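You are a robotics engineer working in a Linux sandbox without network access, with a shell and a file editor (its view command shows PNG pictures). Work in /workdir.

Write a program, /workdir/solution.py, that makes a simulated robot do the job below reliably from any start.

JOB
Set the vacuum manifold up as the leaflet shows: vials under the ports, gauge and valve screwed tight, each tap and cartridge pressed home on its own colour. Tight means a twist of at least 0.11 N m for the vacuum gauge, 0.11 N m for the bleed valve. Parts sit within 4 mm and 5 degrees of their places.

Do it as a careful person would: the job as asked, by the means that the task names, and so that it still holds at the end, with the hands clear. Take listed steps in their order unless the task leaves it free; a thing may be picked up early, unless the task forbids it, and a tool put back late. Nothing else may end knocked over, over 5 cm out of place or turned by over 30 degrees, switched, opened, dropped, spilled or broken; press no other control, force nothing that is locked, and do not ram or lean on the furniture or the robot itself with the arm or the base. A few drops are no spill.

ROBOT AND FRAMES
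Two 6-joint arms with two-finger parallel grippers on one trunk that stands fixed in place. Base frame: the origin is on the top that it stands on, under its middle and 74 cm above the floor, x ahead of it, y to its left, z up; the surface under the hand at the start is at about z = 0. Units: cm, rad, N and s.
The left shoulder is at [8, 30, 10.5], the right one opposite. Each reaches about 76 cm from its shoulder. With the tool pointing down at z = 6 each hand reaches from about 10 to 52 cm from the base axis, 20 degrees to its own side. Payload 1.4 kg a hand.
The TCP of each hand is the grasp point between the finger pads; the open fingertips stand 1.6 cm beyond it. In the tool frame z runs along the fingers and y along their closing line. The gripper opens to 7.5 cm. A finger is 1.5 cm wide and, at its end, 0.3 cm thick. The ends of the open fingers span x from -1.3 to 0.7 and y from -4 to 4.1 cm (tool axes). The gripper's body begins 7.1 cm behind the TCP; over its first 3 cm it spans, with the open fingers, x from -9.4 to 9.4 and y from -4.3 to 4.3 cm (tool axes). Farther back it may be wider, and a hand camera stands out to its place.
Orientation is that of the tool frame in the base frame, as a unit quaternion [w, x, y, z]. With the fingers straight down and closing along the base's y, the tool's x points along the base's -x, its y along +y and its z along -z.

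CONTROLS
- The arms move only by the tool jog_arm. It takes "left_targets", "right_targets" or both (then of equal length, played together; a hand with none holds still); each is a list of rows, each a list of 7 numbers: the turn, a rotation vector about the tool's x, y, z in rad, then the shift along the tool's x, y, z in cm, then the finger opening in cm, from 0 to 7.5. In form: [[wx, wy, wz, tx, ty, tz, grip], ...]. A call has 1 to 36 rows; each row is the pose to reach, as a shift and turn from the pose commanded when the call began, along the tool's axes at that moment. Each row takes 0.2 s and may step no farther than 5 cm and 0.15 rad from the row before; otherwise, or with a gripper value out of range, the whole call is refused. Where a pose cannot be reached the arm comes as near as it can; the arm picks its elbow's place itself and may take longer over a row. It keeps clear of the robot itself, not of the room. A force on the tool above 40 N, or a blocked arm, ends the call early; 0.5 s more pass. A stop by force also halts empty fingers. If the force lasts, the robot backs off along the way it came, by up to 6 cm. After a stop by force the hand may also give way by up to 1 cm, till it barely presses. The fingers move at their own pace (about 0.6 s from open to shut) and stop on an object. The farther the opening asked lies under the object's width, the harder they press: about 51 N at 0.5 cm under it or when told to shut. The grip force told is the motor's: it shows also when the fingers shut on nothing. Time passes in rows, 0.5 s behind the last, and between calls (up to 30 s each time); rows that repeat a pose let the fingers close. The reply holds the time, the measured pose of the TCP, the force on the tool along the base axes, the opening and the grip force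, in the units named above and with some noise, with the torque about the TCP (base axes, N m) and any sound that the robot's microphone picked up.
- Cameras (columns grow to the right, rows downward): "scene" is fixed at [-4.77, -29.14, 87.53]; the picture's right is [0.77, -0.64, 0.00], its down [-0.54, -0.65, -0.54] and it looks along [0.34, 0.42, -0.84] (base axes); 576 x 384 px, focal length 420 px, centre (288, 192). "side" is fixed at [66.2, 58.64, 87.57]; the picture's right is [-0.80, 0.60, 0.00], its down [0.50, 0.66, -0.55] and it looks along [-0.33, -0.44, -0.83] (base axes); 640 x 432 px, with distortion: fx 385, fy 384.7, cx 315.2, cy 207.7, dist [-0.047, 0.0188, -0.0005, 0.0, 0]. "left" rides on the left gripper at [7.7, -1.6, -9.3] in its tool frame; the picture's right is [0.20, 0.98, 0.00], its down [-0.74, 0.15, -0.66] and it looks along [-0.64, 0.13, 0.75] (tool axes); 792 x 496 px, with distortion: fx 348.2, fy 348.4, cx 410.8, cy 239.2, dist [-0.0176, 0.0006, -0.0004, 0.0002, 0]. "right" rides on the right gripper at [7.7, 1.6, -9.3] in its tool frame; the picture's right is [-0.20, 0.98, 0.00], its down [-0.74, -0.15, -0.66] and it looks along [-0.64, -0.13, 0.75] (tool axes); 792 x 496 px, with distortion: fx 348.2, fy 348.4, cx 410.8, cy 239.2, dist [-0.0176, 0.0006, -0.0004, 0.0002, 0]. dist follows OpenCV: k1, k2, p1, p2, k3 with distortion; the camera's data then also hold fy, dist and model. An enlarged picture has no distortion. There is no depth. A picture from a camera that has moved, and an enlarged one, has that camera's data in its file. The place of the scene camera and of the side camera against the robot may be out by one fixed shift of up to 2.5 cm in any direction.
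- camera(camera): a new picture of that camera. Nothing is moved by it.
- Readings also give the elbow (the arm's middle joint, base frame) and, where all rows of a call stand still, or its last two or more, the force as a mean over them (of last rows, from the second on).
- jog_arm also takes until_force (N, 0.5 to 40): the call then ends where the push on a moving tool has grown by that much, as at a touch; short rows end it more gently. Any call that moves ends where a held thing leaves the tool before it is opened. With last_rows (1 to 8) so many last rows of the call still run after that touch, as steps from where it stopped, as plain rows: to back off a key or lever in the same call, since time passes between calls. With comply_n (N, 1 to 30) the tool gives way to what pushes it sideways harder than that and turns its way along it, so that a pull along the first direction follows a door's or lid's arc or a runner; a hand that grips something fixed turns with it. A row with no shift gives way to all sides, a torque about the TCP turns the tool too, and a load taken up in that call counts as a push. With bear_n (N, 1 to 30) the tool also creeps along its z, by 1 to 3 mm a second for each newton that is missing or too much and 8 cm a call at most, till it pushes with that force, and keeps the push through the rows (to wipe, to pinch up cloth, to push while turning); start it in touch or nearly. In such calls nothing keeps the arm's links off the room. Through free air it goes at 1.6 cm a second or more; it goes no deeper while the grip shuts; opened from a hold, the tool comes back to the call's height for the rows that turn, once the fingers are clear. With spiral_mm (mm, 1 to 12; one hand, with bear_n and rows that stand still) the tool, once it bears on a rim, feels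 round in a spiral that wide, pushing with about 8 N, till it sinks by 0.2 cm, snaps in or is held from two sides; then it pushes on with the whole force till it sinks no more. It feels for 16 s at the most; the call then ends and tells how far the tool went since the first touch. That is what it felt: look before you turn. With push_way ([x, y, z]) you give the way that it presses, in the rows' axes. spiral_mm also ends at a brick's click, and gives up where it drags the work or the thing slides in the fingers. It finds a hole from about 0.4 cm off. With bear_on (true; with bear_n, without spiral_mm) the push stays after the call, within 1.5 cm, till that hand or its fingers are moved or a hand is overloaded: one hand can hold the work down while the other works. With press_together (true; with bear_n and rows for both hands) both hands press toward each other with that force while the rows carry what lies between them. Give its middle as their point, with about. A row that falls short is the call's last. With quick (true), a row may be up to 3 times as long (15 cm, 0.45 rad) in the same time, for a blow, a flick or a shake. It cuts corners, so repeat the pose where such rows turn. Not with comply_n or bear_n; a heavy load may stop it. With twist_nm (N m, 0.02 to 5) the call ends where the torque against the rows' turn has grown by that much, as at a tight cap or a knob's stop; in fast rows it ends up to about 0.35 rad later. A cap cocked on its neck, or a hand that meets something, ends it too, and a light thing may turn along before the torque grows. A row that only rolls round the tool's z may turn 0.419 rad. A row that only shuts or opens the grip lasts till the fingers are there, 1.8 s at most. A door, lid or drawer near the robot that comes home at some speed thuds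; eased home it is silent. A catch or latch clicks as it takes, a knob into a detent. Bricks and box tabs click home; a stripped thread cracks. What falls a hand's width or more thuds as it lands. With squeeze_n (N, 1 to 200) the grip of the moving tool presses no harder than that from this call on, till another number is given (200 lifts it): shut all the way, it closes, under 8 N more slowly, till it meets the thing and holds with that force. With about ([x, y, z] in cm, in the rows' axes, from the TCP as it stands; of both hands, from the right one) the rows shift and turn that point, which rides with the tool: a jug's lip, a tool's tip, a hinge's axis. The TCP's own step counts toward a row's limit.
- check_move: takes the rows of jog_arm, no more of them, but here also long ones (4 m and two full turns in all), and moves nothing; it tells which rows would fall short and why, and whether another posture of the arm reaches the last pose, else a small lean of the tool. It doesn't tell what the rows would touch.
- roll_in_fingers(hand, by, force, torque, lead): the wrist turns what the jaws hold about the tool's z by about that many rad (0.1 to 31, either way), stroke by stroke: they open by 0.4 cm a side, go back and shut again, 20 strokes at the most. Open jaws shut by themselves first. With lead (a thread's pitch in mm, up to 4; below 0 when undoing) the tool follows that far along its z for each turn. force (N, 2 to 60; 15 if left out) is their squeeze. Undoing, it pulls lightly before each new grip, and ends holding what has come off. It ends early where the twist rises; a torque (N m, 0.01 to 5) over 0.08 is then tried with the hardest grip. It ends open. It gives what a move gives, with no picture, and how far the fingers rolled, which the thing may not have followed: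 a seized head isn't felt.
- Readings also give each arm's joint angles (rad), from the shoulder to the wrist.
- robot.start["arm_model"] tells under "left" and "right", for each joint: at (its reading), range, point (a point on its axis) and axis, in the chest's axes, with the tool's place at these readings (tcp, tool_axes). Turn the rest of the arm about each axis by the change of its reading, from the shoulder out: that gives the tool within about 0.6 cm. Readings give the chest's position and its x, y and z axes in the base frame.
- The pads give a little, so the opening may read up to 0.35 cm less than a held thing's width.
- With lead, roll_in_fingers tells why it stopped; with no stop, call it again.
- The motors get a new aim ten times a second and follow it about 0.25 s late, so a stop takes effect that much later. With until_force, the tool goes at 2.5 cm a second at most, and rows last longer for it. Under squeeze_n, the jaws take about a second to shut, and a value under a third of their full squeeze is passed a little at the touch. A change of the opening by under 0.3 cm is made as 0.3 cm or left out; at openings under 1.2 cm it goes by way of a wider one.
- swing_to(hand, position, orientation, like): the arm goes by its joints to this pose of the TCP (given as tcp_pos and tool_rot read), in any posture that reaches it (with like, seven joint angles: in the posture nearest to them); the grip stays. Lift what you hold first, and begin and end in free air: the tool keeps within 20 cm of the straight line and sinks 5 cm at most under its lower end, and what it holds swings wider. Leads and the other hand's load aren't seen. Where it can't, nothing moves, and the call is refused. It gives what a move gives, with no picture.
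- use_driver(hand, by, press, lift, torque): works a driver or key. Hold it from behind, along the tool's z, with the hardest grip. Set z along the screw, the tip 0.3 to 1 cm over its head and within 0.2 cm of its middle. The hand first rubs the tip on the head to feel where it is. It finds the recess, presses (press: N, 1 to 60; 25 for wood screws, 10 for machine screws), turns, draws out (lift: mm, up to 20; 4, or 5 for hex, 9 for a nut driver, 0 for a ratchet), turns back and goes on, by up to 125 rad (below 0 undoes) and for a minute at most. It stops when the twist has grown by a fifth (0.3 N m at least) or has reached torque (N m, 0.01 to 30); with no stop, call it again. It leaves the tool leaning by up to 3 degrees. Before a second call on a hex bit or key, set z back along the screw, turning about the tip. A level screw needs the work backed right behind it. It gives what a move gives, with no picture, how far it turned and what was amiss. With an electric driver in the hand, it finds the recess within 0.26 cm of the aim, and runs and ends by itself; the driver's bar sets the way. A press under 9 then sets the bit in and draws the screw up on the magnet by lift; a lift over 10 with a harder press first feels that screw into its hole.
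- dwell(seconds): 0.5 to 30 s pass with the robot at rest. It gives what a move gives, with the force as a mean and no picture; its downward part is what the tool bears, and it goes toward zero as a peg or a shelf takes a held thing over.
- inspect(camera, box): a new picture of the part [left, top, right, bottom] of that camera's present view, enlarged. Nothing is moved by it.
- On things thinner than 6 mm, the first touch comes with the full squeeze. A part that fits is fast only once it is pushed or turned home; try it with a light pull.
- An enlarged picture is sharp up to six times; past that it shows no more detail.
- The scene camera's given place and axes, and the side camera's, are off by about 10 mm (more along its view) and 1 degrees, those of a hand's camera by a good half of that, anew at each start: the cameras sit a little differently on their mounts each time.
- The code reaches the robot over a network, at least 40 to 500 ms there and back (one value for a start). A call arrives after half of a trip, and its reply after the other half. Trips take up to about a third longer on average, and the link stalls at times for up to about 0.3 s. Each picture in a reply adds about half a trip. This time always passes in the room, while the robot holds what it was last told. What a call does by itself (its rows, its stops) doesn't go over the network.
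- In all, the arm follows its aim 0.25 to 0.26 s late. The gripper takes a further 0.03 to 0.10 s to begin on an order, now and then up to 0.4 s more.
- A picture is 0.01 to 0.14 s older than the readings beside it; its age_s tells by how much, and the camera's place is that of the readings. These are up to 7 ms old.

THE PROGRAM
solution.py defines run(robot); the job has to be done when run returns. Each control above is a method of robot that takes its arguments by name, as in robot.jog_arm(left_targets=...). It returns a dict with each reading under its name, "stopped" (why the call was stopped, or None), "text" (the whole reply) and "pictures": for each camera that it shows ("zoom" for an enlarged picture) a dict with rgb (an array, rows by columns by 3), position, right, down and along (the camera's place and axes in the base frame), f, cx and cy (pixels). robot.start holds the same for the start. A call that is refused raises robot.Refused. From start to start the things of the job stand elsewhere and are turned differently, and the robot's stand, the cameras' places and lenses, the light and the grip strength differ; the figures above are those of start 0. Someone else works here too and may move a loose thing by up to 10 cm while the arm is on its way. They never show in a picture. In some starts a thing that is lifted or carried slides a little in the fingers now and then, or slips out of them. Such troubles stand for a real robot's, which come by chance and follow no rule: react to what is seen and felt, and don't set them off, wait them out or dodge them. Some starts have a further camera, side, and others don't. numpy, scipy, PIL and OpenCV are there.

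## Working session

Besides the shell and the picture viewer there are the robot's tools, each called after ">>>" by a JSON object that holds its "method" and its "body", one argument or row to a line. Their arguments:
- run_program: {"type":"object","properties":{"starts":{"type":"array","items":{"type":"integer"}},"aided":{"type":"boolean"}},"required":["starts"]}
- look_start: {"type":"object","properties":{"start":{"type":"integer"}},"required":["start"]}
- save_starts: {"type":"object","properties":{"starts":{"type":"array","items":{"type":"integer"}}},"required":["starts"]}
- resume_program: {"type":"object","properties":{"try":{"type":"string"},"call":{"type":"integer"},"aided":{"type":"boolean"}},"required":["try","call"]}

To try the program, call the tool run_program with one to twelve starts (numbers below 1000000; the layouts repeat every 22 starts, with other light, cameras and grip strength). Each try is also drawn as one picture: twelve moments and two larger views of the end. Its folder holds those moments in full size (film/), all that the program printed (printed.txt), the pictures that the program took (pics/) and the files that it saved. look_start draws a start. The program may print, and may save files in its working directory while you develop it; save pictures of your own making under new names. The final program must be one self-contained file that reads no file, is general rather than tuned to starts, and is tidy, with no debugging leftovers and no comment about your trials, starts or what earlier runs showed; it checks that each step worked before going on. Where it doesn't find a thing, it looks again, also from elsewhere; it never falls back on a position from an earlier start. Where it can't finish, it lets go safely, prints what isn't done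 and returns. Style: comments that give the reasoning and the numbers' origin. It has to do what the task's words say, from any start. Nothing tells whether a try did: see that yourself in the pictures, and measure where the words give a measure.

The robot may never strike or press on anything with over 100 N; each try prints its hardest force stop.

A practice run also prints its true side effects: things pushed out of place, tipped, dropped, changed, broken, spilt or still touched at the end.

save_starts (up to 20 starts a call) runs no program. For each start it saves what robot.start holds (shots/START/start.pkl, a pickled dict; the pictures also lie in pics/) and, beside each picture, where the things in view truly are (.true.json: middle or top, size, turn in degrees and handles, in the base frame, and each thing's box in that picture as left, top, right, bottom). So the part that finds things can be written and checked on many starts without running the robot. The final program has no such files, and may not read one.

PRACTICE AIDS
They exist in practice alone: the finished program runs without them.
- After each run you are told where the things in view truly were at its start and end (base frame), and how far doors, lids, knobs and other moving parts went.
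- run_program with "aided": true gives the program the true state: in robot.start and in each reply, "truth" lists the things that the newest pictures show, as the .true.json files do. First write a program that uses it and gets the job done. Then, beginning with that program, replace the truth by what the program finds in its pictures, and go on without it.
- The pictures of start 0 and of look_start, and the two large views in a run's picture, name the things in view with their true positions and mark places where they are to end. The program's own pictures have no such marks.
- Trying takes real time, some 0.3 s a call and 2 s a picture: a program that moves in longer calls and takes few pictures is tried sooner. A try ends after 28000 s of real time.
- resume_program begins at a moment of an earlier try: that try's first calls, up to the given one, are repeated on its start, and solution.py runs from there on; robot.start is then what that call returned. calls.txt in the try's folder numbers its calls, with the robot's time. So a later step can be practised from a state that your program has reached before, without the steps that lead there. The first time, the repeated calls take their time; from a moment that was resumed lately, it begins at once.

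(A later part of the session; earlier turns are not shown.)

```bash
cd /workdir; cat src/a_geom.py src/b_vision.py
```

```text
import functools
import os
os.environ.setdefault("OPENBLAS_NUM_THREADS", "1")      # the matrices are small: threads only cost time

import cv2
import numpy as np
from scipy.spatial import ConvexHull
from scipy.spatial.transform import Rotation

cv2.setNumThreads(1)
PI = np.pi
EX, EY, EZ = np.eye(3)
norm = np.linalg.norm


# ======================================================================================
# Poses (4 x 4, cm). A twist is [turn x y z, shift x y z]. All of it works on stacks too.
# ======================================================================================

def unit(v):
    v = np.asarray(v, float)
    return v / np.maximum(norm(v, axis=-1, keepdims=True), 1e-12)


def skew(v):
    v = np.asarray(v, float)
    S = np.zeros(v.shape[:-1] + (3, 3))
    S[..., 2, 1], S[..., 0, 2], S[..., 1, 0] = v[..., 0], v[..., 1], v[..., 2]
    return S - np.swapaxes(S, -1, -2)


def rot(v):
    """Rotation matrix of a rotation vector."""
    v = np.asarray(v, float)
    angle = norm(v, axis=-1)[..., None, None]
    S = skew(unit(v))
    return np.eye(3) + np.sin(angle) * S + (1 - np.cos(angle)) * (S @ S)


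def pose(R=np.eye(3), p=(0, 0, 0)):
    R, p = np.asarray(R, float), np.asarray(p, float)
    M = np.zeros(np.broadcast_shapes(R.shape[:-2], p.shape[:-1]) + (4, 4))
    M[..., :3, :3], M[..., :3, 3], M[..., 3, 3] = R, p, 1
    return M


def shift(*p):
    return pose(p=p[0] if len(p) == 1 else p)


def turn(axis, angle):
    return pose(rot(np.multiply.outer(angle, axis)))


def flat(x, y, yaw=0.0, z=0.0):
    return shift(x, y, z) @ turn(EZ, yaw)


def yaw_of(M):
    return np.arctan2(M[..., 1, 0], M[..., 0, 0])


def wrap(angle):
    return (angle + PI) % (2 * PI) - PI


def inv(M):
    R = np.swapaxes(M[..., :3, :3], -1, -2)
    return pose(R, -(R @ M[..., :3, 3:])[..., 0])


def apply(M, P):
    """Points (n x 3) moved by a pose, or by each of a stack of poses."""
    P = np.asarray(P, float)
    if P.ndim == 1:
        return M[..., :3, :3] @ P + M[..., :3, 3]
    return P @ np.swapaxes(M[..., :3, :3], -1, -2) + M[..., None, :3, 3]


def from_twist(v):
    v = np.asarray(v, float)
    return pose(rot(v[..., :3]), v[..., 3:])


def to_twist(M):
    turns = Rotation.from_matrix(M[..., :3, :3].reshape(-1, 3, 3)).as_rotvec()
    return np.concatenate([turns.reshape(M.shape[:-2] + (3,)), M[..., :3, 3]], -1)


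def adjoint(M):
    """Takes a small twist in the frame M to the same motion in the frame that M is given in."""
    A = np.zeros(M.shape[:-2] + (6, 6))
    A[..., :3, :3] = A[..., 3:, 3:] = M[..., :3, :3]
    A[..., 3:, :3] = skew(M[..., :3, 3]) @ M[..., :3, :3]
    return A


def frame(z, x, p=(0, 0, 0)):
    """The pose with this z axis whose x axis is as near to x as may be."""
    z = unit(z)
    y = unit(np.cross(z, x))
    return pose(np.stack(np.broadcast_arrays(np.cross(y, z), y, z), -1), p)


def angle_between(a, b):
    return np.arccos(np.clip((unit(a) * unit(b)).sum(-1), -1, 1))


def spread(turns, shifts):
    """Covariance of a twist from its standard deviations (degrees, cm), each one number or three."""
    return np.diag(np.r_[np.radians(np.broadcast_to(turns, 3)), np.broadcast_to(shifts, 3)] ** 2)


# ======================================================================================
# The arms as drawn. Lengths and limits are read off robot.start["arm_model"].
# q = base yaw, shoulder, elbow, wrist pitch, wrist yaw, roll; all zero points the arm up.
# ======================================================================================

SIDES = {"left": 1, "right": -1}
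UPPER, FORE, FORE_BEND, WRIST = 26.4, 25.224, 0.2402, 7.4
TCP_OFFSET = np.array([4.4, 0, 16.63])                  # from where the last two axes cross
LINKS = np.array([[6, 30, 10.5], [2, 0, 0], [0, 0, UPPER],
                  [-FORE * np.sin(FORE_BEND), 0, FORE * np.cos(FORE_BEND)], [0, 0, WRIST], [0, 0, 0]])
AXES = [2, 1, 1, 1, 0, 2]
Q_LOW = np.array([-2.583, -1.535, 0.035, -1.535, -1.535, -2.059])
Q_HIGH = np.array([2.583, 2.059, 3.054, 1.535, 1.535, 2.059])


def joints_of(side, reading):
    j, s = np.asarray(reading, float), SIDES[side]
    return np.array([-s * j[0], j[1], j[3], j[4], -s * (j[5] - PI / 2), -s * j[6]])


def reading_of(side, q):
    s = SIDES[side]
    return [float(v) for v in (-s * q[0], q[1], 0, q[2], q[3], PI / 2 - s * q[4], -s * q[5])]


def chain(side, q, flaws=None):
    """Frames of the six links and of the tool. flaws: a small pose error before each joint."""
    q = np.asarray(q, float)
    frames, M = [], np.eye(4)
    for j, axis in enumerate(AXES):
        step = shift(LINKS[j] * [1, SIDES[side], 1])
        J = np.zeros(q.shape[:-1] + (4, 4))
        a, b = (axis + 1) % 3, (axis + 2) % 3
        J[..., axis, axis] = J[..., 3, 3] = 1
        J[..., a, a] = J[..., b, b] = np.cos(q[..., j])
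        J[..., b, a] = np.sin(q[..., j])
        J[..., a, b] = -J[..., b, a]
        M = M @ (step if flaws is None else step @ flaws[j]) @ J
        frames.append(M)
    return frames + [M @ shift(TCP_OFFSET)]


def forward(side, q):
    return chain(side, q)[-1]


def inverse(side, M):
    """Joint angles for tool poses (elbow up) and the least room to a limit (rad; below 0: no reach)."""
    R = M[..., :3, :3]
    W = M[..., :3, 3] - R @ TCP_OFFSET - LINKS[0] * [1, SIDES[side], 1]
    yaw = np.arctan2(W[..., 1], W[..., 0])
    c, s = np.cos(yaw), np.sin(yaw)
    ahead = c[..., None] * R[..., 0, :] + s[..., None] * R[..., 1, :]      # rows of R in the arm's plane
    across = c[..., None] * R[..., 1, :] - s[..., None] * R[..., 0, :]
    swing = -np.arcsin(np.clip(across[..., 2], -1, 1))
    pitch = (np.arctan2(ahead[..., 2], R[..., 2, 2]) + 1.2) % (2 * PI) - 1.2
    roll = np.arctan2(across[..., 0], across[..., 1])
    r = np.hypot(W[..., 0], W[..., 1]) - LINKS[1, 0] - WRIST * np.sin(pitch)
    h = W[..., 2] - WRIST * np.cos(pitch)
    cos = (r * r + h * h - UPPER ** 2 - FORE ** 2) / (2 * UPPER * FORE)
    bend = np.arccos(np.clip(cos, -1, 1))
    shoulder = np.arctan2(r, h) - np.arctan2(FORE * np.sin(bend), UPPER + FORE * np.cos(bend))
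    q = np.stack([yaw, shoulder, bend + FORE_BEND, pitch - shoulder - bend - FORE_BEND, swing, roll], -1)
    room = np.minimum(q - Q_LOW, Q_HIGH - q).min(-1)
    # A nearly straight elbow, or a wrist near the base axis, makes the joints race: count both as limits.
    return q, np.minimum.reduce([room, (0.97 - cos) * 2, (np.hypot(W[..., 0], W[..., 1]) - 7) / 20])
from a_geom import *  #dev


# ======================================================================================
# Pictures, shapes, and the fit of a shape's edges to pictures
# ======================================================================================

# Brightness and two colour differences. They are linear in R, G, B, so blur does not move an edge.
OPPONENT = np.array([[1 / 3, 1 / 3, 1 / 3], [0.7, -0.7, 0], [0.4, 0.4, -0.8]], np.float32)
# What lies inside an edge, against outside. The fourth channel is the faint green of glass.
LIGHT, DARK, GLASS, ANY = np.eye(4)[0], -np.eye(4)[0], np.eye(4)[3], np.zeros(4)


def tint(rgb):
    v = OPPONENT @ np.array(rgb, float)
    return unit([0, v[1], v[2], 0])


COLOURS = {"red": tint([175, 30, 30]), "yellow": tint([205, 165, 25]), "green": tint([30, 125, 60]),
           "blue": tint([25, 65, 165]), "purple": tint([105, 45, 150])}       # in the ports' order
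BRASS = tint([170, 115, 20])


class Picture:
    """One picture with its camera's data. pose is the best knowledge of where the camera stood."""

    def __init__(self, data, balance=None):
        self.rgb = data["rgb"]
        self.f, self.fy = data["f"], data.get("fy", data["f"])
        self.centre = np.array([data["cx"], data["cy"]])
        self.dist = np.array(data.get("dist", np.zeros(5)), float)
        u, _, v = np.linalg.svd(np.array([data["right"], data["down"], data["along"]]).T)
        self.given = self.pose = pose(u @ v, data["position"])
        self.size = np.array(self.rgb.shape[1::-1])
        self.balance = self.grey_balance() if balance is None else balance
        self.side = self.q = self.opening = None

    def grey_balance(self):
        """Gains that make the bench, which fills most of a picture, grey."""
        px = self.rgb[::6, ::6].reshape(-1, 3).astype(float)
        grey = (px.min(1) > 0.6 * px.max(1)) & (px.max(1) < 250) & (px.mean(1) > np.percentile(px.mean(1), 40))
        middle = np.median(px[grey], 0) if grey.sum() > 50 else np.ones(3)
        return (middle.mean() / middle).astype(np.float32)

    @property
    def image(self):
        return channels(self)

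    def pixels(self, P):
        """Pixels of points given in the camera's frame."""
        z = np.maximum(P[..., 2], 0.3)
        x, y = np.clip(P[..., 0] / z, -3, 3), np.clip(P[..., 1] / z, -3, 3)
        k1, k2, p1, p2, _ = self.dist
        r = x * x + y * y
        g = 1 + r * (k1 + k2 * r)
        return np.stack([self.f * (x * g + 2 * p1 * x * y + p2 * (r + 2 * x * x)),
                         self.fy * (y * g + p1 * (r + 2 * y * y) + 2 * p2 * x * y)], -1) + self.centre

    def project(self, P):
        return self.pixels((np.asarray(P, float) - self.pose[:3, 3]) @ self.pose[:3, :3])

    def inside(self, uv, border=3):
        return ((uv > border) & (uv < self.size - 1 - border)).all(-1)

    def rays(self, uv):
        K = np.array([[self.f, 0, self.centre[0]], [0, self.fy, self.centre[1]], [0, 0, 1]])
        xy = cv2.undistortPoints(np.asarray(uv, float).reshape(-1, 1, 2), K, self.dist)[:, 0]
        return unit(np.c_[xy, np.ones(len(xy))] @ self.pose[:3, :3].T)

    def on_level(self, uv, z):
        d = self.rays(uv)
        return self.pose[:3, 3] + d * ((z - self.pose[2, 3]) / np.minimum(d[:, 2], -0.02))[:, None]


@functools.lru_cache(maxsize=6)
def channels(picture):
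    smooth = cv2.GaussianBlur(picture.rgb.astype(np.float32), (0, 0), 0.7)
    # Glass is about 4 % greener than what lies behind it. The logarithm makes that the same in the shade.
    logs = cv2.log(cv2.transform(cv2.GaussianBlur(smooth, (0, 0), 1.1), np.c_[np.diag(picture.balance), [8] * 3]))
    green = np.clip(cv2.transform(logs, np.float32([[-0.6, 1, -0.4]])), -0.05, 0.12) * 700
    return cv2.merge([cv2.transform(smooth, OPPONENT * picture.balance), green])


def sample(image, uv):
    """The image's values at pixels uv (rows x columns x 2), interpolated."""
    return cv2.remap(image, np.ascontiguousarray(uv, np.float32), None, cv2.INTER_LINEAR,
                     borderMode=cv2.BORDER_REPLICATE)


class Solid:
    """A convex body, as the planes that bound it: normals . p <= offsets."""

    def __init__(self, normals, offsets, centre, radius):
        self.normals, self.offsets, self.centre, self.radius = normals, offsets, np.asarray(centre, float), radius

    def moved(self, M):
        normals = self.normals @ M[:3, :3].T
        return Solid(normals, self.offsets + normals @ M[:3, 3], apply(M, self.centre), self.radius)

    def gap(self, P):
        """Distance of points from the body (too small beside its corners); below 0 inside."""
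        return (P @ self.normals.T - self.offsets).max(-1)

    def hides(self, P, eye, skin=0.03):
        """Which of the points lie behind the body, shrunk by skin, as seen from eye."""
        start = P @ self.normals.T - self.offsets + skin
        slope = (eye - P) @ self.normals.T
        t = -start / np.where(np.abs(slope) < 1e-9, 1e-9, slope)
        return np.where(slope < 0, t, 0).max(-1, initial=0) < np.where(slope >= 0, t, 1).min(-1, initial=1)


def box(x, y, z):
    low, high = np.array([x, y, z], float).T
    return Solid(np.r_[np.eye(3), -np.eye(3)], np.r_[high, -low], (low + high) / 2, norm(high - low) / 2)


def cone(z0, z1, r0, r1=None, x=0.0, y=0.0, faces=16):
    """A cylinder or cut cone along z."""
    r1 = r0 if r1 is None else r1
    a = np.arange(faces) * 2 * PI / faces
    sides = unit(np.c_[np.cos(a), np.sin(a), np.full(faces, (r0 - r1) / (z1 - z0))])
    offsets = (sides * np.c_[x + r0 * np.cos(a), y + r0 * np.sin(a), np.full(faces, z0)]).sum(1)
    return Solid(np.r_[sides, [EZ, -EZ]], np.r_[offsets, z1, -z0], [x, y, (z0 + z1) / 2],
                 np.hypot((z1 - z0) / 2, max(r0, r1)))


def hull(points):
    points = np.asarray(points, float)
    planes = np.unique(ConvexHull(points).equations.round(6), axis=0)
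    return Solid(planes[:, :3], -planes[:, 3], points.mean(0), norm(points - points.mean(0), axis=1).max())


def hidden(solids, P, eye, skin=0.03):
    out = np.zeros(len(P), bool)
    ray = P - eye
    length = np.maximum((ray * ray).sum(1), 1e-9)
    for s in solids:
        t = np.clip(ray @ (s.centre - eye) / length, 0, 1)
        near = np.flatnonzero(~out & (norm(eye + t[:, None] * ray - s.centre, axis=1) < s.radius))
        if len(near):
            out[near] = s.hides(P[near], eye, skin)
    return out


# An edge is a table with a row for each point on it: place, tangent, the way out, what lies inside.
NO_EDGES = np.zeros((0, 13))


def edge_rows(P, tangent, out, look):
    return np.hstack([np.broadcast_to(v, (len(P), np.shape(v)[-1])) for v in (P, tangent, out, look)])


def moved_edges(M, rows):
    return np.hstack([apply(M, rows[:, :3]), rows[:, 3:6] @ M[:3, :3].T, rows[:, 6:9] @ M[:3, :3].T, rows[:, 9:]])


def line(a, b, n, out=EZ, look=ANY):
    a, b = np.array(a, float), np.array(b, float)
    return edge_rows(a + np.outer((np.arange(n) + 0.5) / n, b - a), unit(b - a), out, look)


def circle(x, y, z, r, n, look=ANY):
    a = (np.arange(n) + 0.5) * 2 * PI / n
    out = np.c_[np.cos(a), np.sin(a), np.zeros(n)]
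    return edge_rows([x, y, z] + r * out, np.cross(EZ, out), out, look)


def rectangle(x, y, z, nx, ny, look=ANY, corner=0.3):
    """A level rectangle, without its corners, which are rounded."""
    return np.vstack([line([x[0] + corner, y[k], z], [x[1] - corner, y[k], z], nx, (2 * k - 1) * EY, look)
                      for k in (0, 1)] +
                     [line([x[k], y[0] + corner, z], [x[k], y[1] - corner, z], ny, (2 * k - 1) * EX, look)
                      for k in (0, 1)])


def flanks(eye, z0, z1, r0, r1, n, look=ANY, x=0.0, y=0.0):
    """The two outlines of a cone along z, as seen from eye."""
    v = eye - [x, y, z0]
    cos = (r0 + (r1 - r0) / (z1 - z0) * v[2]) / max(np.hypot(v[0], v[1]), 1e-6)
    if abs(cos) >= 0.98:
        return NO_EDGES
    rows = []
    for a in np.arctan2(v[1], v[0]) + np.arccos(cos) * np.array([-1, 1]):
        out = np.array([np.cos(a), np.sin(a), 0])
        rows.append(line([x, y, z0] + r0 * out, [x, y, z1] + r1 * out, n, out, look))
    return np.vstack(rows)


class Shape:
    """A thing's solids and edges in its own frame. curved(eye) gives the edges that depend on the view."""

    def __init__(self, solids, edges=(), curved=None):
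        self.solids, self.curved = list(solids), curved
        self.edges = np.vstack([NO_EDGES, *edges])

    def seen_from(self, eye):
        rows = self.edges if self.curved is None else np.vstack([self.edges, self.curved(eye)])
        return rows[~hidden(self.solids, rows[:, :3], eye)]

    def placed(self, M):
        return [s.moved(M) for s in self.solids]


class Outline:
    """The edges of a shape at pose M that a picture should show: pixels, normals and looks."""

    def __init__(self, picture, shape, M, screens=()):
        self.picture = picture
        rows = shape.seen_from(apply(inv(M), picture.pose[:3, 3]))
        self.all = len(rows)
        to_camera = inv(picture.pose) @ M
        P = apply(to_camera, rows[:, :3])
        keep = (P[:, 2] > 2) & picture.inside(picture.pixels(P))
        keep[keep] = ~hidden(screens, apply(M, rows[keep, :3]), picture.pose[:3, 3], -0.1)
        self.rows = rows[keep]
        self.points, self.look = self.rows[:, :3], self.rows[:, 9:]
        self.place(M)

    def place(self, M):
        to_camera = inv(self.picture.pose) @ M
        self.uv, along, out = self.picture.pixels(apply(to_camera, np.vstack(
            [self.points, self.points + 0.01 * self.rows[:, 3:6], self.points + 0.01 * self.rows[:, 6:9]]))
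        ).reshape(3, -1, 2)
        normal = unit((along - self.uv)[:, ::-1] * [1, -1])
        self.normal = normal * np.where((normal * (out - self.uv)).sum(1) < 0, -1, 1)[:, None]

    def contrast(self, reach, step=0.5):
        """How well the picture shows each edge at offsets along its normal (1: a fair edge)."""
        gap = max(1, round(1 / step))
        offsets = np.arange(-round(reach / step) - gap, round(reach / step) + gap + 1) * step
        v = sample(self.picture.image, self.uv[:, None] + offsets[:, None] * self.normal[:, None])
        change = v[:, :-2 * gap] - v[:, 2 * gap:]
        strength = np.where(self.look.any(1)[:, None], (change * self.look[:, None]).sum(2),
                            norm(change[..., :3], axis=2))
        # A fair edge steps by 5 % of the brightness round it, and by more than the grain.
        return offsets[gap:-gap], strength / (2.5 + 0.05 * v[:, gap:-gap, 0])

    def match(self, reach, faint=1.0):
        """For each point the offset (px) of the edge that it most likely is, and whether there is one."""
        offsets, c = self.contrast(reach + 0.5, max(0.5, reach / 16))
        peak = (c[:, 1:-1] >= c[:, :-2]) & (c[:, 1:-1] > c[:, 2:]) & (c[:, 1:-1] > faint)
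        merit = peak * np.sqrt(np.abs(c[:, 1:-1])) * np.exp(-0.5 * (offsets[1:-1] / (0.7 * reach)) ** 2)
        k, i = np.arange(len(c)), merit.argmax(1) + 1
        a, b, d = c[k, i - 1], c[k, i], c[k, i + 1]
        fine = 0.5 * (a - d) / np.minimum(a - 2 * b + d, -1e-6) * (offsets[1] - offsets[0])
        return offsets[i] + np.clip(fine, -1, 1), peak.any(1)

    def jacobian(self, M):
        """Pixels along the normal for each unit of a twist in the shape's frame."""
        to_camera = inv(self.picture.pose) @ M
        P = apply(to_camera, self.points)
        g = self.normal * self.picture.f / P[:, 2:]
        g = np.c_[g, -(g * P[:, :2]).sum(1) / P[:, 2]] @ to_camera[:3, :3]
        return np.c_[np.cross(self.points, g), g]


class Fit:
    """pose; info: what the pictures tell about it; seen: edge points in view; score: the share found."""

    def __init__(self, M, info, seen, score):
        self.pose, self.info, self.seen, self.score = M, info, seen, score


def fit(shape, M, pictures, prior, reaches=(8, 5, 3, 2), screens=lambda picture: (), faint=1.0, mean=None):
    """Move a shape from M till its edges lie on the pictures' edges. prior: covariance round mean (or M)."""
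    mean = M if mean is None else mean
    stiffness = np.linalg.inv(prior)
    info, seen, found = np.zeros((6, 6)), 0, 0
    for n, reach in enumerate(reaches):
        if n % 2 == 0:
            outlines = [o for o in (Outline(p, shape, M, screens(p)) for p in pictures) if len(o.points) > 3]
        if not outlines:
            return Fit(M, np.zeros((6, 6)), 0, 0.0)
        J, error, seen = [], [], 0
        for o in outlines:
            o.place(M)
            offset, ok = o.match(reach, faint)
            J.append(o.jacobian(M)[ok])
            error.append(offset[ok])
            seen += len(ok)
        J, error = np.vstack(J), np.concatenate(error)
        back, x = to_twist(inv(M) @ mean), np.zeros(6)
        # Neighbouring points err alike, so each counts as no better than 1.5 px.
        for width in np.array([2, 1.4, 1, 1, 1]) * max(0.5, reach / 4):
            weight = 1 / (1 + ((error - J @ x) / width) ** 2) ** 2 / max(1.5, reach / 2) ** 2
            info = J.T @ (J * weight[:, None])
            x = np.linalg.solve(info + stiffness, J.T @ (weight * error) + stiffness @ back)
        M = M @ from_twist(x)
        found = (np.abs(error - J @ x) < reaches[-1] / 2).sum()
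    return Fit(M, info, seen, found / max(seen, 1))


def slide(shape, M, picture, reach, screens=(), faint=1.0, keep=1):
    """Poses that show the shape slid across the picture (by up to reach px) onto the best matches."""
    o = Outline(picture, shape, M, screens)
    if len(o.points) < 8:
        return [M]
    step = max(1.5, reach / 14)
    grid = np.arange(-reach, reach + 0.1, step)
    moves = np.stack(np.meshgrid(grid, grid), -1).reshape(-1, 2)
    pick = slice(None, None, max(1, len(o.points) // 150))
    uv, normal, look = o.uv[pick] + moves[:, None], o.normal[pick] * step * 0.8, o.look[pick]
    a, b = sample(picture.image, uv - normal), sample(picture.image, uv + normal)
    c = np.where(look.any(1), ((a - b) * look).sum(2), 0.6 * norm((a - b)[..., :3], axis=2))
    merit = np.tanh(np.maximum(c, -2) / (2.5 + 0.025 * (a + b)[..., 0]) / (3 * faint)).mean(1)
    middle = apply(inv(picture.pose) @ M, o.points.mean(0))
    out = []
    for _ in range(keep):
        best = moves[merit.argmax()]
        merit[norm(moves - best, axis=1) < 3 * step] = -1
        out.append(shift(picture.pose[:3, :2] @ best * middle[2] / picture.f) @ M)
    return out
```

```bash
cd /workdir; cat src/c_shapes.py src/d_calib.py
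```

```text
from b_vision import *  #dev


# ======================================================================================
# The things of the kit. Sizes are measured in calibrated hand pictures, to about 0.03 cm.
# Each frame has z = 0 at the thing's foot and z up as it is to stand in the end.
# ======================================================================================

def span(half, middle=0.0):
    return middle - half, middle + half


def turned_edges(eye, profile, looks, step):
    """The outline of a turned part. profile: (radius, z) from foot to top; looks: one for each stretch."""
    rows, profile = [], np.array(profile, float)
    normals = unit(np.diff(profile, axis=0)[:, ::-1] * [1, -1])
    for k, look in enumerate(looks):
        (r0, z0), (r1, z1) = profile[k:k + 2]
        if z1 - z0 > 0.25:
            rows.append(flanks(eye, z0, z1, r0, r1, max(3, round((z1 - z0) / step)), look))
        if k and normals[k - 1, 0] * normals[k, 1] - normals[k - 1, 1] * normals[k, 0] > 0.2:
            # A rim is an outline where one of its two faces is turned to the eye and the other is not.
            rim = circle(0, 0, z0, r0, max(12, round(2 * PI * r0 / step)), look)
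            faces = [rim[:, 6:9] * n[0] + EZ * n[1] for n in normals[k - 1:k + 1]]
            a, b = ((f * unit(eye - rim[:, :3])).sum(1) for f in faces)
            rim[:, 6:9] = unit(faces[0] + faces[1])
            rows.append(rim[a * b < 0])
    return np.vstack(rows)


def turned(profile, looks, marks=(), extra=(), step=0.2):
    """A round part. marks: (z, radius, look above it) of lines painted round it."""
    solids = [cone(z0, z1, r0, r1) for (r0, z0), (r1, z1) in zip(profile, profile[1:]) if z1 > z0]
    rings = [circle(0, 0, z, r, 24, look) for z, r, look in marks]
    for ring in rings:
        ring[:, 6:9] = -EZ
    return Shape(solids, [*rings, *extra], lambda eye: turned_edges(eye, profile, looks, step))


def tap_shape(colour, tip=0.7, r_tip=0.14, r_root=0.18, r=0.6, step=2.4, r_top=0.55, top=3.6):
    profile = [(0, 0), (r_tip, 0), (r_root, tip), (r - 0.05, tip), (r, tip + 0.08), (r, step), (r_top, step),
               (r_top, top), (0, top)]
    return turned(profile, [colour] * 8, step=0.15)


def cartridge_shape(colour, tip=0.7, r_tip=0.14, r_root=0.18, neck=0.4, shoulder=1.0, r=0.74, paint=3.7,
                    flange=7.2, r_flange=0.95, top=7.4):
    profile = [(0, 0), (r_tip, 0), (r_root, tip), (neck, tip), (r, shoulder), (r, paint), (r, flange),
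               (r_flange, flange), (r_flange, top), (0, top)]
    return turned(profile, [ANY] * 5 + [colour] * 4, [(paint, r, colour)])


def vial_shape(r=0.79, foot=0.3, r_foot=0.6, low=5.3, high=6.5, top=7.5):
    profile = [(0, 0), (r_foot, 0), (r, foot), (r, low), (r, high), (r, top), (0, top)]
    return turned(profile, [GLASS, GLASS, GLASS, ANY, GLASS, GLASS], [(low, r, -GLASS), (high, r, GLASS)], step=0.15)


def valve_shape(r_stem=0.45, stem=0.6, r_hex=0.78, knob=1.5, r=1.3, top=3.2):
    profile = [(0, 0), (r_stem, 0), (r_stem, stem), (r_hex, stem), (r_hex, knob), (r, knob), (r, top), (0, top)]
    return turned(profile, [BRASS] * 7, extra=[circle(0, 0, top, 0.27, 12, DARK)])


def gauge_shape(r_stem=0.45, stem=0.6, r_hex=0.78, back=1.5, r_back=1.6, low=1.7, r=2.1, high=3.4, r_top=1.95,
                top=3.55, dial=1.8):
    profile = [(0, 0), (r_stem, 0), (r_stem, stem), (r_hex, stem), (r_hex, back), (r_back, back), (r, low), (r, high),
               (r_top, top), (0, top)]
    return turned(profile, [BRASS] * 4 + [DARK] * 5, extra=[circle(0, 0, top, dial, 40, LIGHT)], step=0.25)


def handle(x, y, z):
    """The flat grip of the rack or the cover: its solid and its edges."""
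    posts = [line([a, b, z[0] + 0.3], [a, b, z[1] - 0.3], 4, unit([a, b - np.mean(y), 0])) for a in x for b in y]
    return box(x, y, z), np.vstack([rectangle(x, y, z[1], 8, 2), *posts])


PORTS = [np.array([3.8 * k, -2.42]) for k in range(-2, 3)]     # in the cover, and the holes under them in the rack
BOSSES = {"gauge": np.array([-7.2, 3.18]), "valve": np.array([7.2, 3.18])}
COVER_UNDER, COVER_TOP, PORT_TOP, BOSS_TOP = 2.0, 3.2, 4.05, 4.1
RACK_FLOOR, RACK_TOP = 0.25, 4.6


def cover_shape():
    x, y = span(11.22), span(5.72)
    grip, edges = handle(span(2.48), span(0.55, 1.8), (COVER_TOP, 6.15))
    solids = [box(x, y, (COVER_UNDER, COVER_TOP)), grip]
    edges = [edges, rectangle(x, y, COVER_TOP, 26, 13), rectangle(x, y, COVER_UNDER, 16, 8)]
    for port, colour in zip(PORTS, COLOURS.values()):
        solids.append(cone(COVER_TOP, PORT_TOP, 0.7, x=port[0], y=port[1]))
        edges += [circle(*port, COVER_TOP, 1.36, 28, colour), circle(*port, PORT_TOP, 0.17, 8, DARK),
                  circle(*port, PORT_TOP, 0.71, 12, LIGHT)]
    for boss in BOSSES.values():
        solids.append(cone(COVER_TOP, BOSS_TOP, 1, x=boss[0], y=boss[1]))
        edges += [circle(*boss, BOSS_TOP, 0.99, 20), circle(*boss, COVER_TOP, 0.99, 20, BRASS),
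                  circle(*boss, BOSS_TOP, 0.575, 12, DARK)]
    return Shape(solids, edges)


def rack_shape():
    x, y = span(10.36), span(4.87)
    grip, edges = handle(span(2.02), span(0.55, 1.28), (RACK_TOP, 8.77))
    edges = [edges, rectangle(x, y, RACK_TOP, 26, 13), rectangle(x, y, 1.25, 12, 6, LIGHT),
             rectangle(x, y, RACK_FLOOR, 12, 6, LIGHT)] + [circle(*hole, RACK_TOP, 0.82, 20, DARK) for hole in PORTS]
    return Shape([box(x, y, (z - 0.2, z)) for z in (RACK_TOP, 1.25, RACK_FLOOR)] + [grip], edges)


def tank_shape(a=11.25, b=5.75, top=10.0, wall=0.7, floor=0.7, round_=0.6, label=5.5, label_z=2.0, label_h=0.8,
               barb_z=4.0, barb_y=0.0, collar=0.8, collar_x=0.4, barb=0.38):
    def outline(eye):
        # Of the glass only the outline is sure: there the green ends, whatever lies behind.
        rows = []
        for k, (half, other) in enumerate(((a, b), (b, a))):
            for s in (-1, 1):
                out, along = s * np.eye(3)[k], np.eye(3)[1 - k] * (other - 1)
                for z, up in ((top - 0.05, 1), (0.05, -1)):
                    if (eye @ out > half) != ((eye[2] - z) * up > 0):
                        middle = out * (half - 0.05) + z * EZ
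                        rows.append(line(middle - along, middle + along, 60 if k else 30, out + up * EZ, GLASS))
        for s, t in ((1, 1), (1, -1), (-1, 1), (-1, -1)):
            sides = flanks(eye, 0.7, top - 0.7, round_, round_, 24, GLASS, s * (a - round_), t * (b - round_))
            rows.append(sides[(sides[:, 6] * s > 0) & (sides[:, 7] * t > 0)])
        to_barb = frame(EX, EZ, [a, barb_y, barb_z])
        hose = turned_edges(apply(inv(to_barb), eye), [(0, 0), (collar, 0), (collar, collar_x), (barb, collar_x),
                                                       (barb, 2.4), (0, 2.4)], [ANY] * 5, 0.25)
        return np.vstack(rows + [moved_edges(to_barb, hose)])

    plate = moved_edges(frame(-EY, EX, [0, -b, label_z]), rectangle(span(label), span(label_h), 0, 24, 5, corner=0.1))
    return Shape([], [plate], outline)


# The grey holder blocks are screwed to the bench: x, y, half length, height, holes' pitch, radius and number.
HOLDERS = [(0, 0, 11.01, 3.0, 4.2, 0.805, 5), (9, 0, 11.01, 3.0, 4.2, 0.765, 5),
           (-9, 0, 11.01, 1.5, 4.2, 0.165, 5), (6.5, 27.02, 7.01, 1.5, 8.0, 0.5, 2)]
HOLDER_HOLES = np.array([[x, y + pitch * (k - (n - 1) / 2), height, r]
                         for x, y, _, height, pitch, r, n in HOLDERS for k in range(n)])


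def holders_shape():
    solids, edges = [], [circle(*hole, 20 if hole[3] > 0.4 else 8, DARK) for hole in HOLDER_HOLES]
    for x, y, half, height, *_ in HOLDERS:
        solids.append(box(span(2.01, x), span(half, y), (0, height)))
        edges += [rectangle(span(2.01, x), span(half, y), height, 4, 14),
                  rectangle(span(2.01, x), span(half, y), 0, 3, 8, DARK)]
    return Shape(solids, edges)


# The hand, in the tool's frame. Its tips touch the bench 1.27 cm beyond the TCP that is read.
TIP = 1.27


def fingers_shape(opening):
    """The fingers' outline as the hand's own camera sees it when they are open."""
    edges = []
    for s in (-1, 1):
        pad = np.array([[-0.54, 0, 1.07], [-1.31, -0.02, 0.12], [-2.46, 0.04, -1.13], [-3.66, 0.12, -2.53],
                        [-4.86, 0.23, -3.63]])
        back = np.array([[0.74, 0.24, 0.97], [0.74, 0.47, -0.33], [0.74, 0.69, -1.53], [0.74, 1.665, -3.83],
                         [0.74, 2.42, -5.63]])
        end = np.array([[0.44, 0, TIP], [-0.16, 0, TIP], [0.64, 0.08, TIP], [0.64, 0.2, TIP]])
        pad, back, end = ((P + [0, opening / 2, 0]) * [1, s, 1] for P in (pad, back, end))
        edges += [line(a, b, 7, -s * EY, DARK) for a, b in zip(pad, pad[1:])]
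        edges += [line(a, b, 7, s * EY, DARK) for a, b in zip(back, back[1:])]
        edges += [line(*end[:2], 5, -s * EY, DARK), line(*end[2:], 6, EZ, DARK)]
    return Shape([], edges)
from c_shapes import *  #dev


# ======================================================================================
# Self-calibration. The readings come from the motors, so the hand is degrees and
# millimetres off them. Every sighting of a thing ties the arm's flaws to that thing's
# pose; least squares over all sightings gives both.
# ======================================================================================

# The hand cameras as the pictures' data place them on the tool.
MOUNTS = {"left": from_twist([-0.600, -0.488, 1.3035, 7.77, -1.59, -9.345]),
          "right": from_twist([-0.516, -0.631, 1.6895, 7.79, 1.60, -9.24])}


def flaw_spread():
    """How far each flaw may be: a joint's zero by degrees, the stand by 1 cm, the links very little."""
    out = [np.r_[np.radians([1, 1, 2.5]), 0.7, 0.7, 0.7]]
    out += [np.r_[np.radians(np.where(np.arange(3) == axis, 2.5, 0.25)), 0.1, 0.1, 0.1] for axis in AXES[1:]]
    return np.concatenate(out + [np.r_[np.radians([0.6] * 3), 0.5, 0.5, 0.5], np.full(3, 0.015)])


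class ArmModel:
    """One arm as it really is. x: a twist before each joint, one of the camera, the sag of three joints."""

    SPREAD = flaw_spread()

    def __init__(self, side):
        self.side = side
        self.set(np.zeros(len(self.SPREAD)))

    def set(self, x):
        self.x = x
        self.flaws = from_twist(x[:36].reshape(6, 6))
        self.mount = MOUNTS[self.side] @ from_twist(x[36:42])

    @staticmethod
    def weight(q):
        """The lever of the hand's weight about shoulder, elbow and wrist, as a share of its largest."""
        lean = np.sin(np.cumsum(q[..., 1:4], -1)) * [UPPER, FORE, 15]
        return np.cumsum(lean[..., ::-1], -1)[..., ::-1] / [66, 40, 15]

    def frames(self, q):
        q = np.array(q, float)
        q[..., 1:4] += self.x[42:] * self.weight(q)
        return chain(self.side, q, self.flaws)

    def tool(self, q):
        return self.frames(q)[-1]

    def camera(self, q):
        return self.tool(q) @ self.mount

    def solve(self, M, rounds=3):
        """Joint readings at which the tool truly is at M, and the room to the limits."""
        q, room = inverse(self.side, M)
        for _ in range(rounds):
            q, room = inverse(self.side, forward(self.side, q) @ inv(self.tool(q)) @ M)
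        return q, room

    def camera_jacobian(self, q):
        """The camera's pose, and its motion (a twist in the base frame) for each unit of x."""
        F = self.frames(q)
        camera = F[-1] @ self.mount
        before = [np.broadcast_to(np.eye(4), camera.shape)] + F[:5]
        parts = [adjoint(M @ shift(LINKS[j] * [1, SIDES[self.side], 1]) @ self.flaws[j]) for j, M in enumerate(before)]
        sag = np.stack([parts[j][..., 1] for j in (1, 2, 3)], -1) * self.weight(q)[..., None, :]
        return camera, np.concatenate(parts + [adjoint(camera), sag], -1)


class Mark:
    """A thing for as long as it stands still. level: how well it is known to stand upright on the bench."""

    def __init__(self, M, level=None):
        self.pose, self.first, self.level = M, M, level

    def prior(self):
        if self.level is None:
            return self.first, np.linalg.inv(spread(20, 10))
        tilt, height, z = self.level
        return flat(*self.pose[:2, 3], yaw_of(self.pose), z), np.linalg.inv(spread([tilt, tilt, 60], [30, 30, height]))


class Survey:
    """Both arms' flaws and the marks' poses, from all sightings so far."""

    # What the model cannot explain of a hand's pose: play in the gears and the readings' grain.
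    PLAY = spread(0.12, 0.04)

    def __init__(self):
        self.arms = {side: ArmModel(side) for side in SIDES}
        self.size = len(ArmModel.SPREAD)
        self.sightings = {side: [] for side in SIDES}
        self.finger_sightings = {side: [] for side in SIDES}
        self.marks = []
        self.covariance = np.diag(np.tile(ArmModel.SPREAD ** 2, 2))

    def add(self, picture, mark, result):
        """result: the fit of the mark's shape to that picture alone."""
        seen = inv(picture.pose) @ result.pose
        A = adjoint(inv(self.arms[picture.side].mount @ seen))
        play = np.linalg.inv(A @ self.PLAY @ A.T)
        weight = result.info - result.info @ np.linalg.solve(result.info + play, result.info)
        self.sightings[picture.side].append((picture.q, mark, seen, weight))
        if mark not in self.marks:
            self.marks.append(mark)

    def add_fingers(self, picture, result):
        self.finger_sightings[picture.side].append((inv(picture.pose) @ result.pose, result.info))

    def columns(self, side):
        return np.arange(self.size) + self.size * list(SIDES).index(side)

    def solve(self, rounds=2):
        n = 2 * self.size
        for _ in range(rounds):
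            H, g = np.zeros((n + 6 * len(self.marks),) * 2), np.zeros(n + 6 * len(self.marks))

            def take(columns, J, W, error):
                # A sighting that is far out is most likely a false one: it counts the less for it.
                W = W / (1 + error @ W @ error / 30)
                H[np.ix_(columns, columns)] += J.T @ W @ J
                g[columns] -= J.T @ W @ error

            for k, mark in enumerate(self.marks):
                mean, W = mark.prior()
                at = slice(n + 6 * k, n + 6 * k + 6)
                H[at, at] += W
                g[at] -= W @ to_twist(inv(mean) @ mark.pose)
            for side, arm in self.arms.items():
                own = self.columns(side)
                H[own, own] += ArmModel.SPREAD ** -2
                g[own] -= arm.x * ArmModel.SPREAD ** -2
                for seen, W in self.finger_sightings[side]:
                    take(own[36:42], -adjoint(arm.mount), W, to_twist(inv(arm.mount @ seen)))
                if self.sightings[side]:
                    q, marks, seen, weights = zip(*self.sightings[side])
                    cameras, J = arm.camera_jacobian(np.array(q))
                    poses = np.array([m.pose for m in marks])
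                    errors, J = to_twist(inv(cameras @ np.array(seen)) @ poses), -adjoint(inv(poses)) @ J
                    for i, mark in enumerate(marks):
                        take(np.r_[own, n + 6 * self.marks.index(mark) + np.arange(6)], np.c_[J[i], np.eye(6)],
                             weights[i], errors[i])
            self.covariance = np.linalg.inv(H)
            step = self.covariance @ g
            for side, arm in self.arms.items():
                arm.set(arm.x + step[self.columns(side)])
            for k, mark in enumerate(self.marks):
                mark.pose = mark.pose @ from_twist(step[n + 6 * k:n + 6 * k + 6])

    def doubt(self, picture, M, mark=None):
        """Covariance (in its own frame) of where a thing at M shows in a hand's picture."""
        arm = self.arms[picture.side]
        J, columns = -adjoint(inv(M)) @ arm.camera_jacobian(picture.q)[1], self.columns(picture.side)
        first = 2 * self.size + 6 * (self.marks.index(mark) if mark in self.marks else len(self.covariance))
        if first < len(self.covariance):
            J, columns = np.c_[J, np.eye(6)], np.r_[columns, first + np.arange(6)]
        A = adjoint(inv(M) @ arm.tool(picture.q))
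        return J @ self.covariance[np.ix_(columns, columns)] @ J.T + A @ self.PLAY @ A.T

    def update(self, picture):
        """Give a hand's picture the camera pose that the present calibration tells."""
        if picture.q is None:
            picture.q = inverse(picture.side, picture.given @ inv(MOUNTS[picture.side]))[0]
        picture.pose = self.arms[picture.side].camera(picture.q)
        return picture
```

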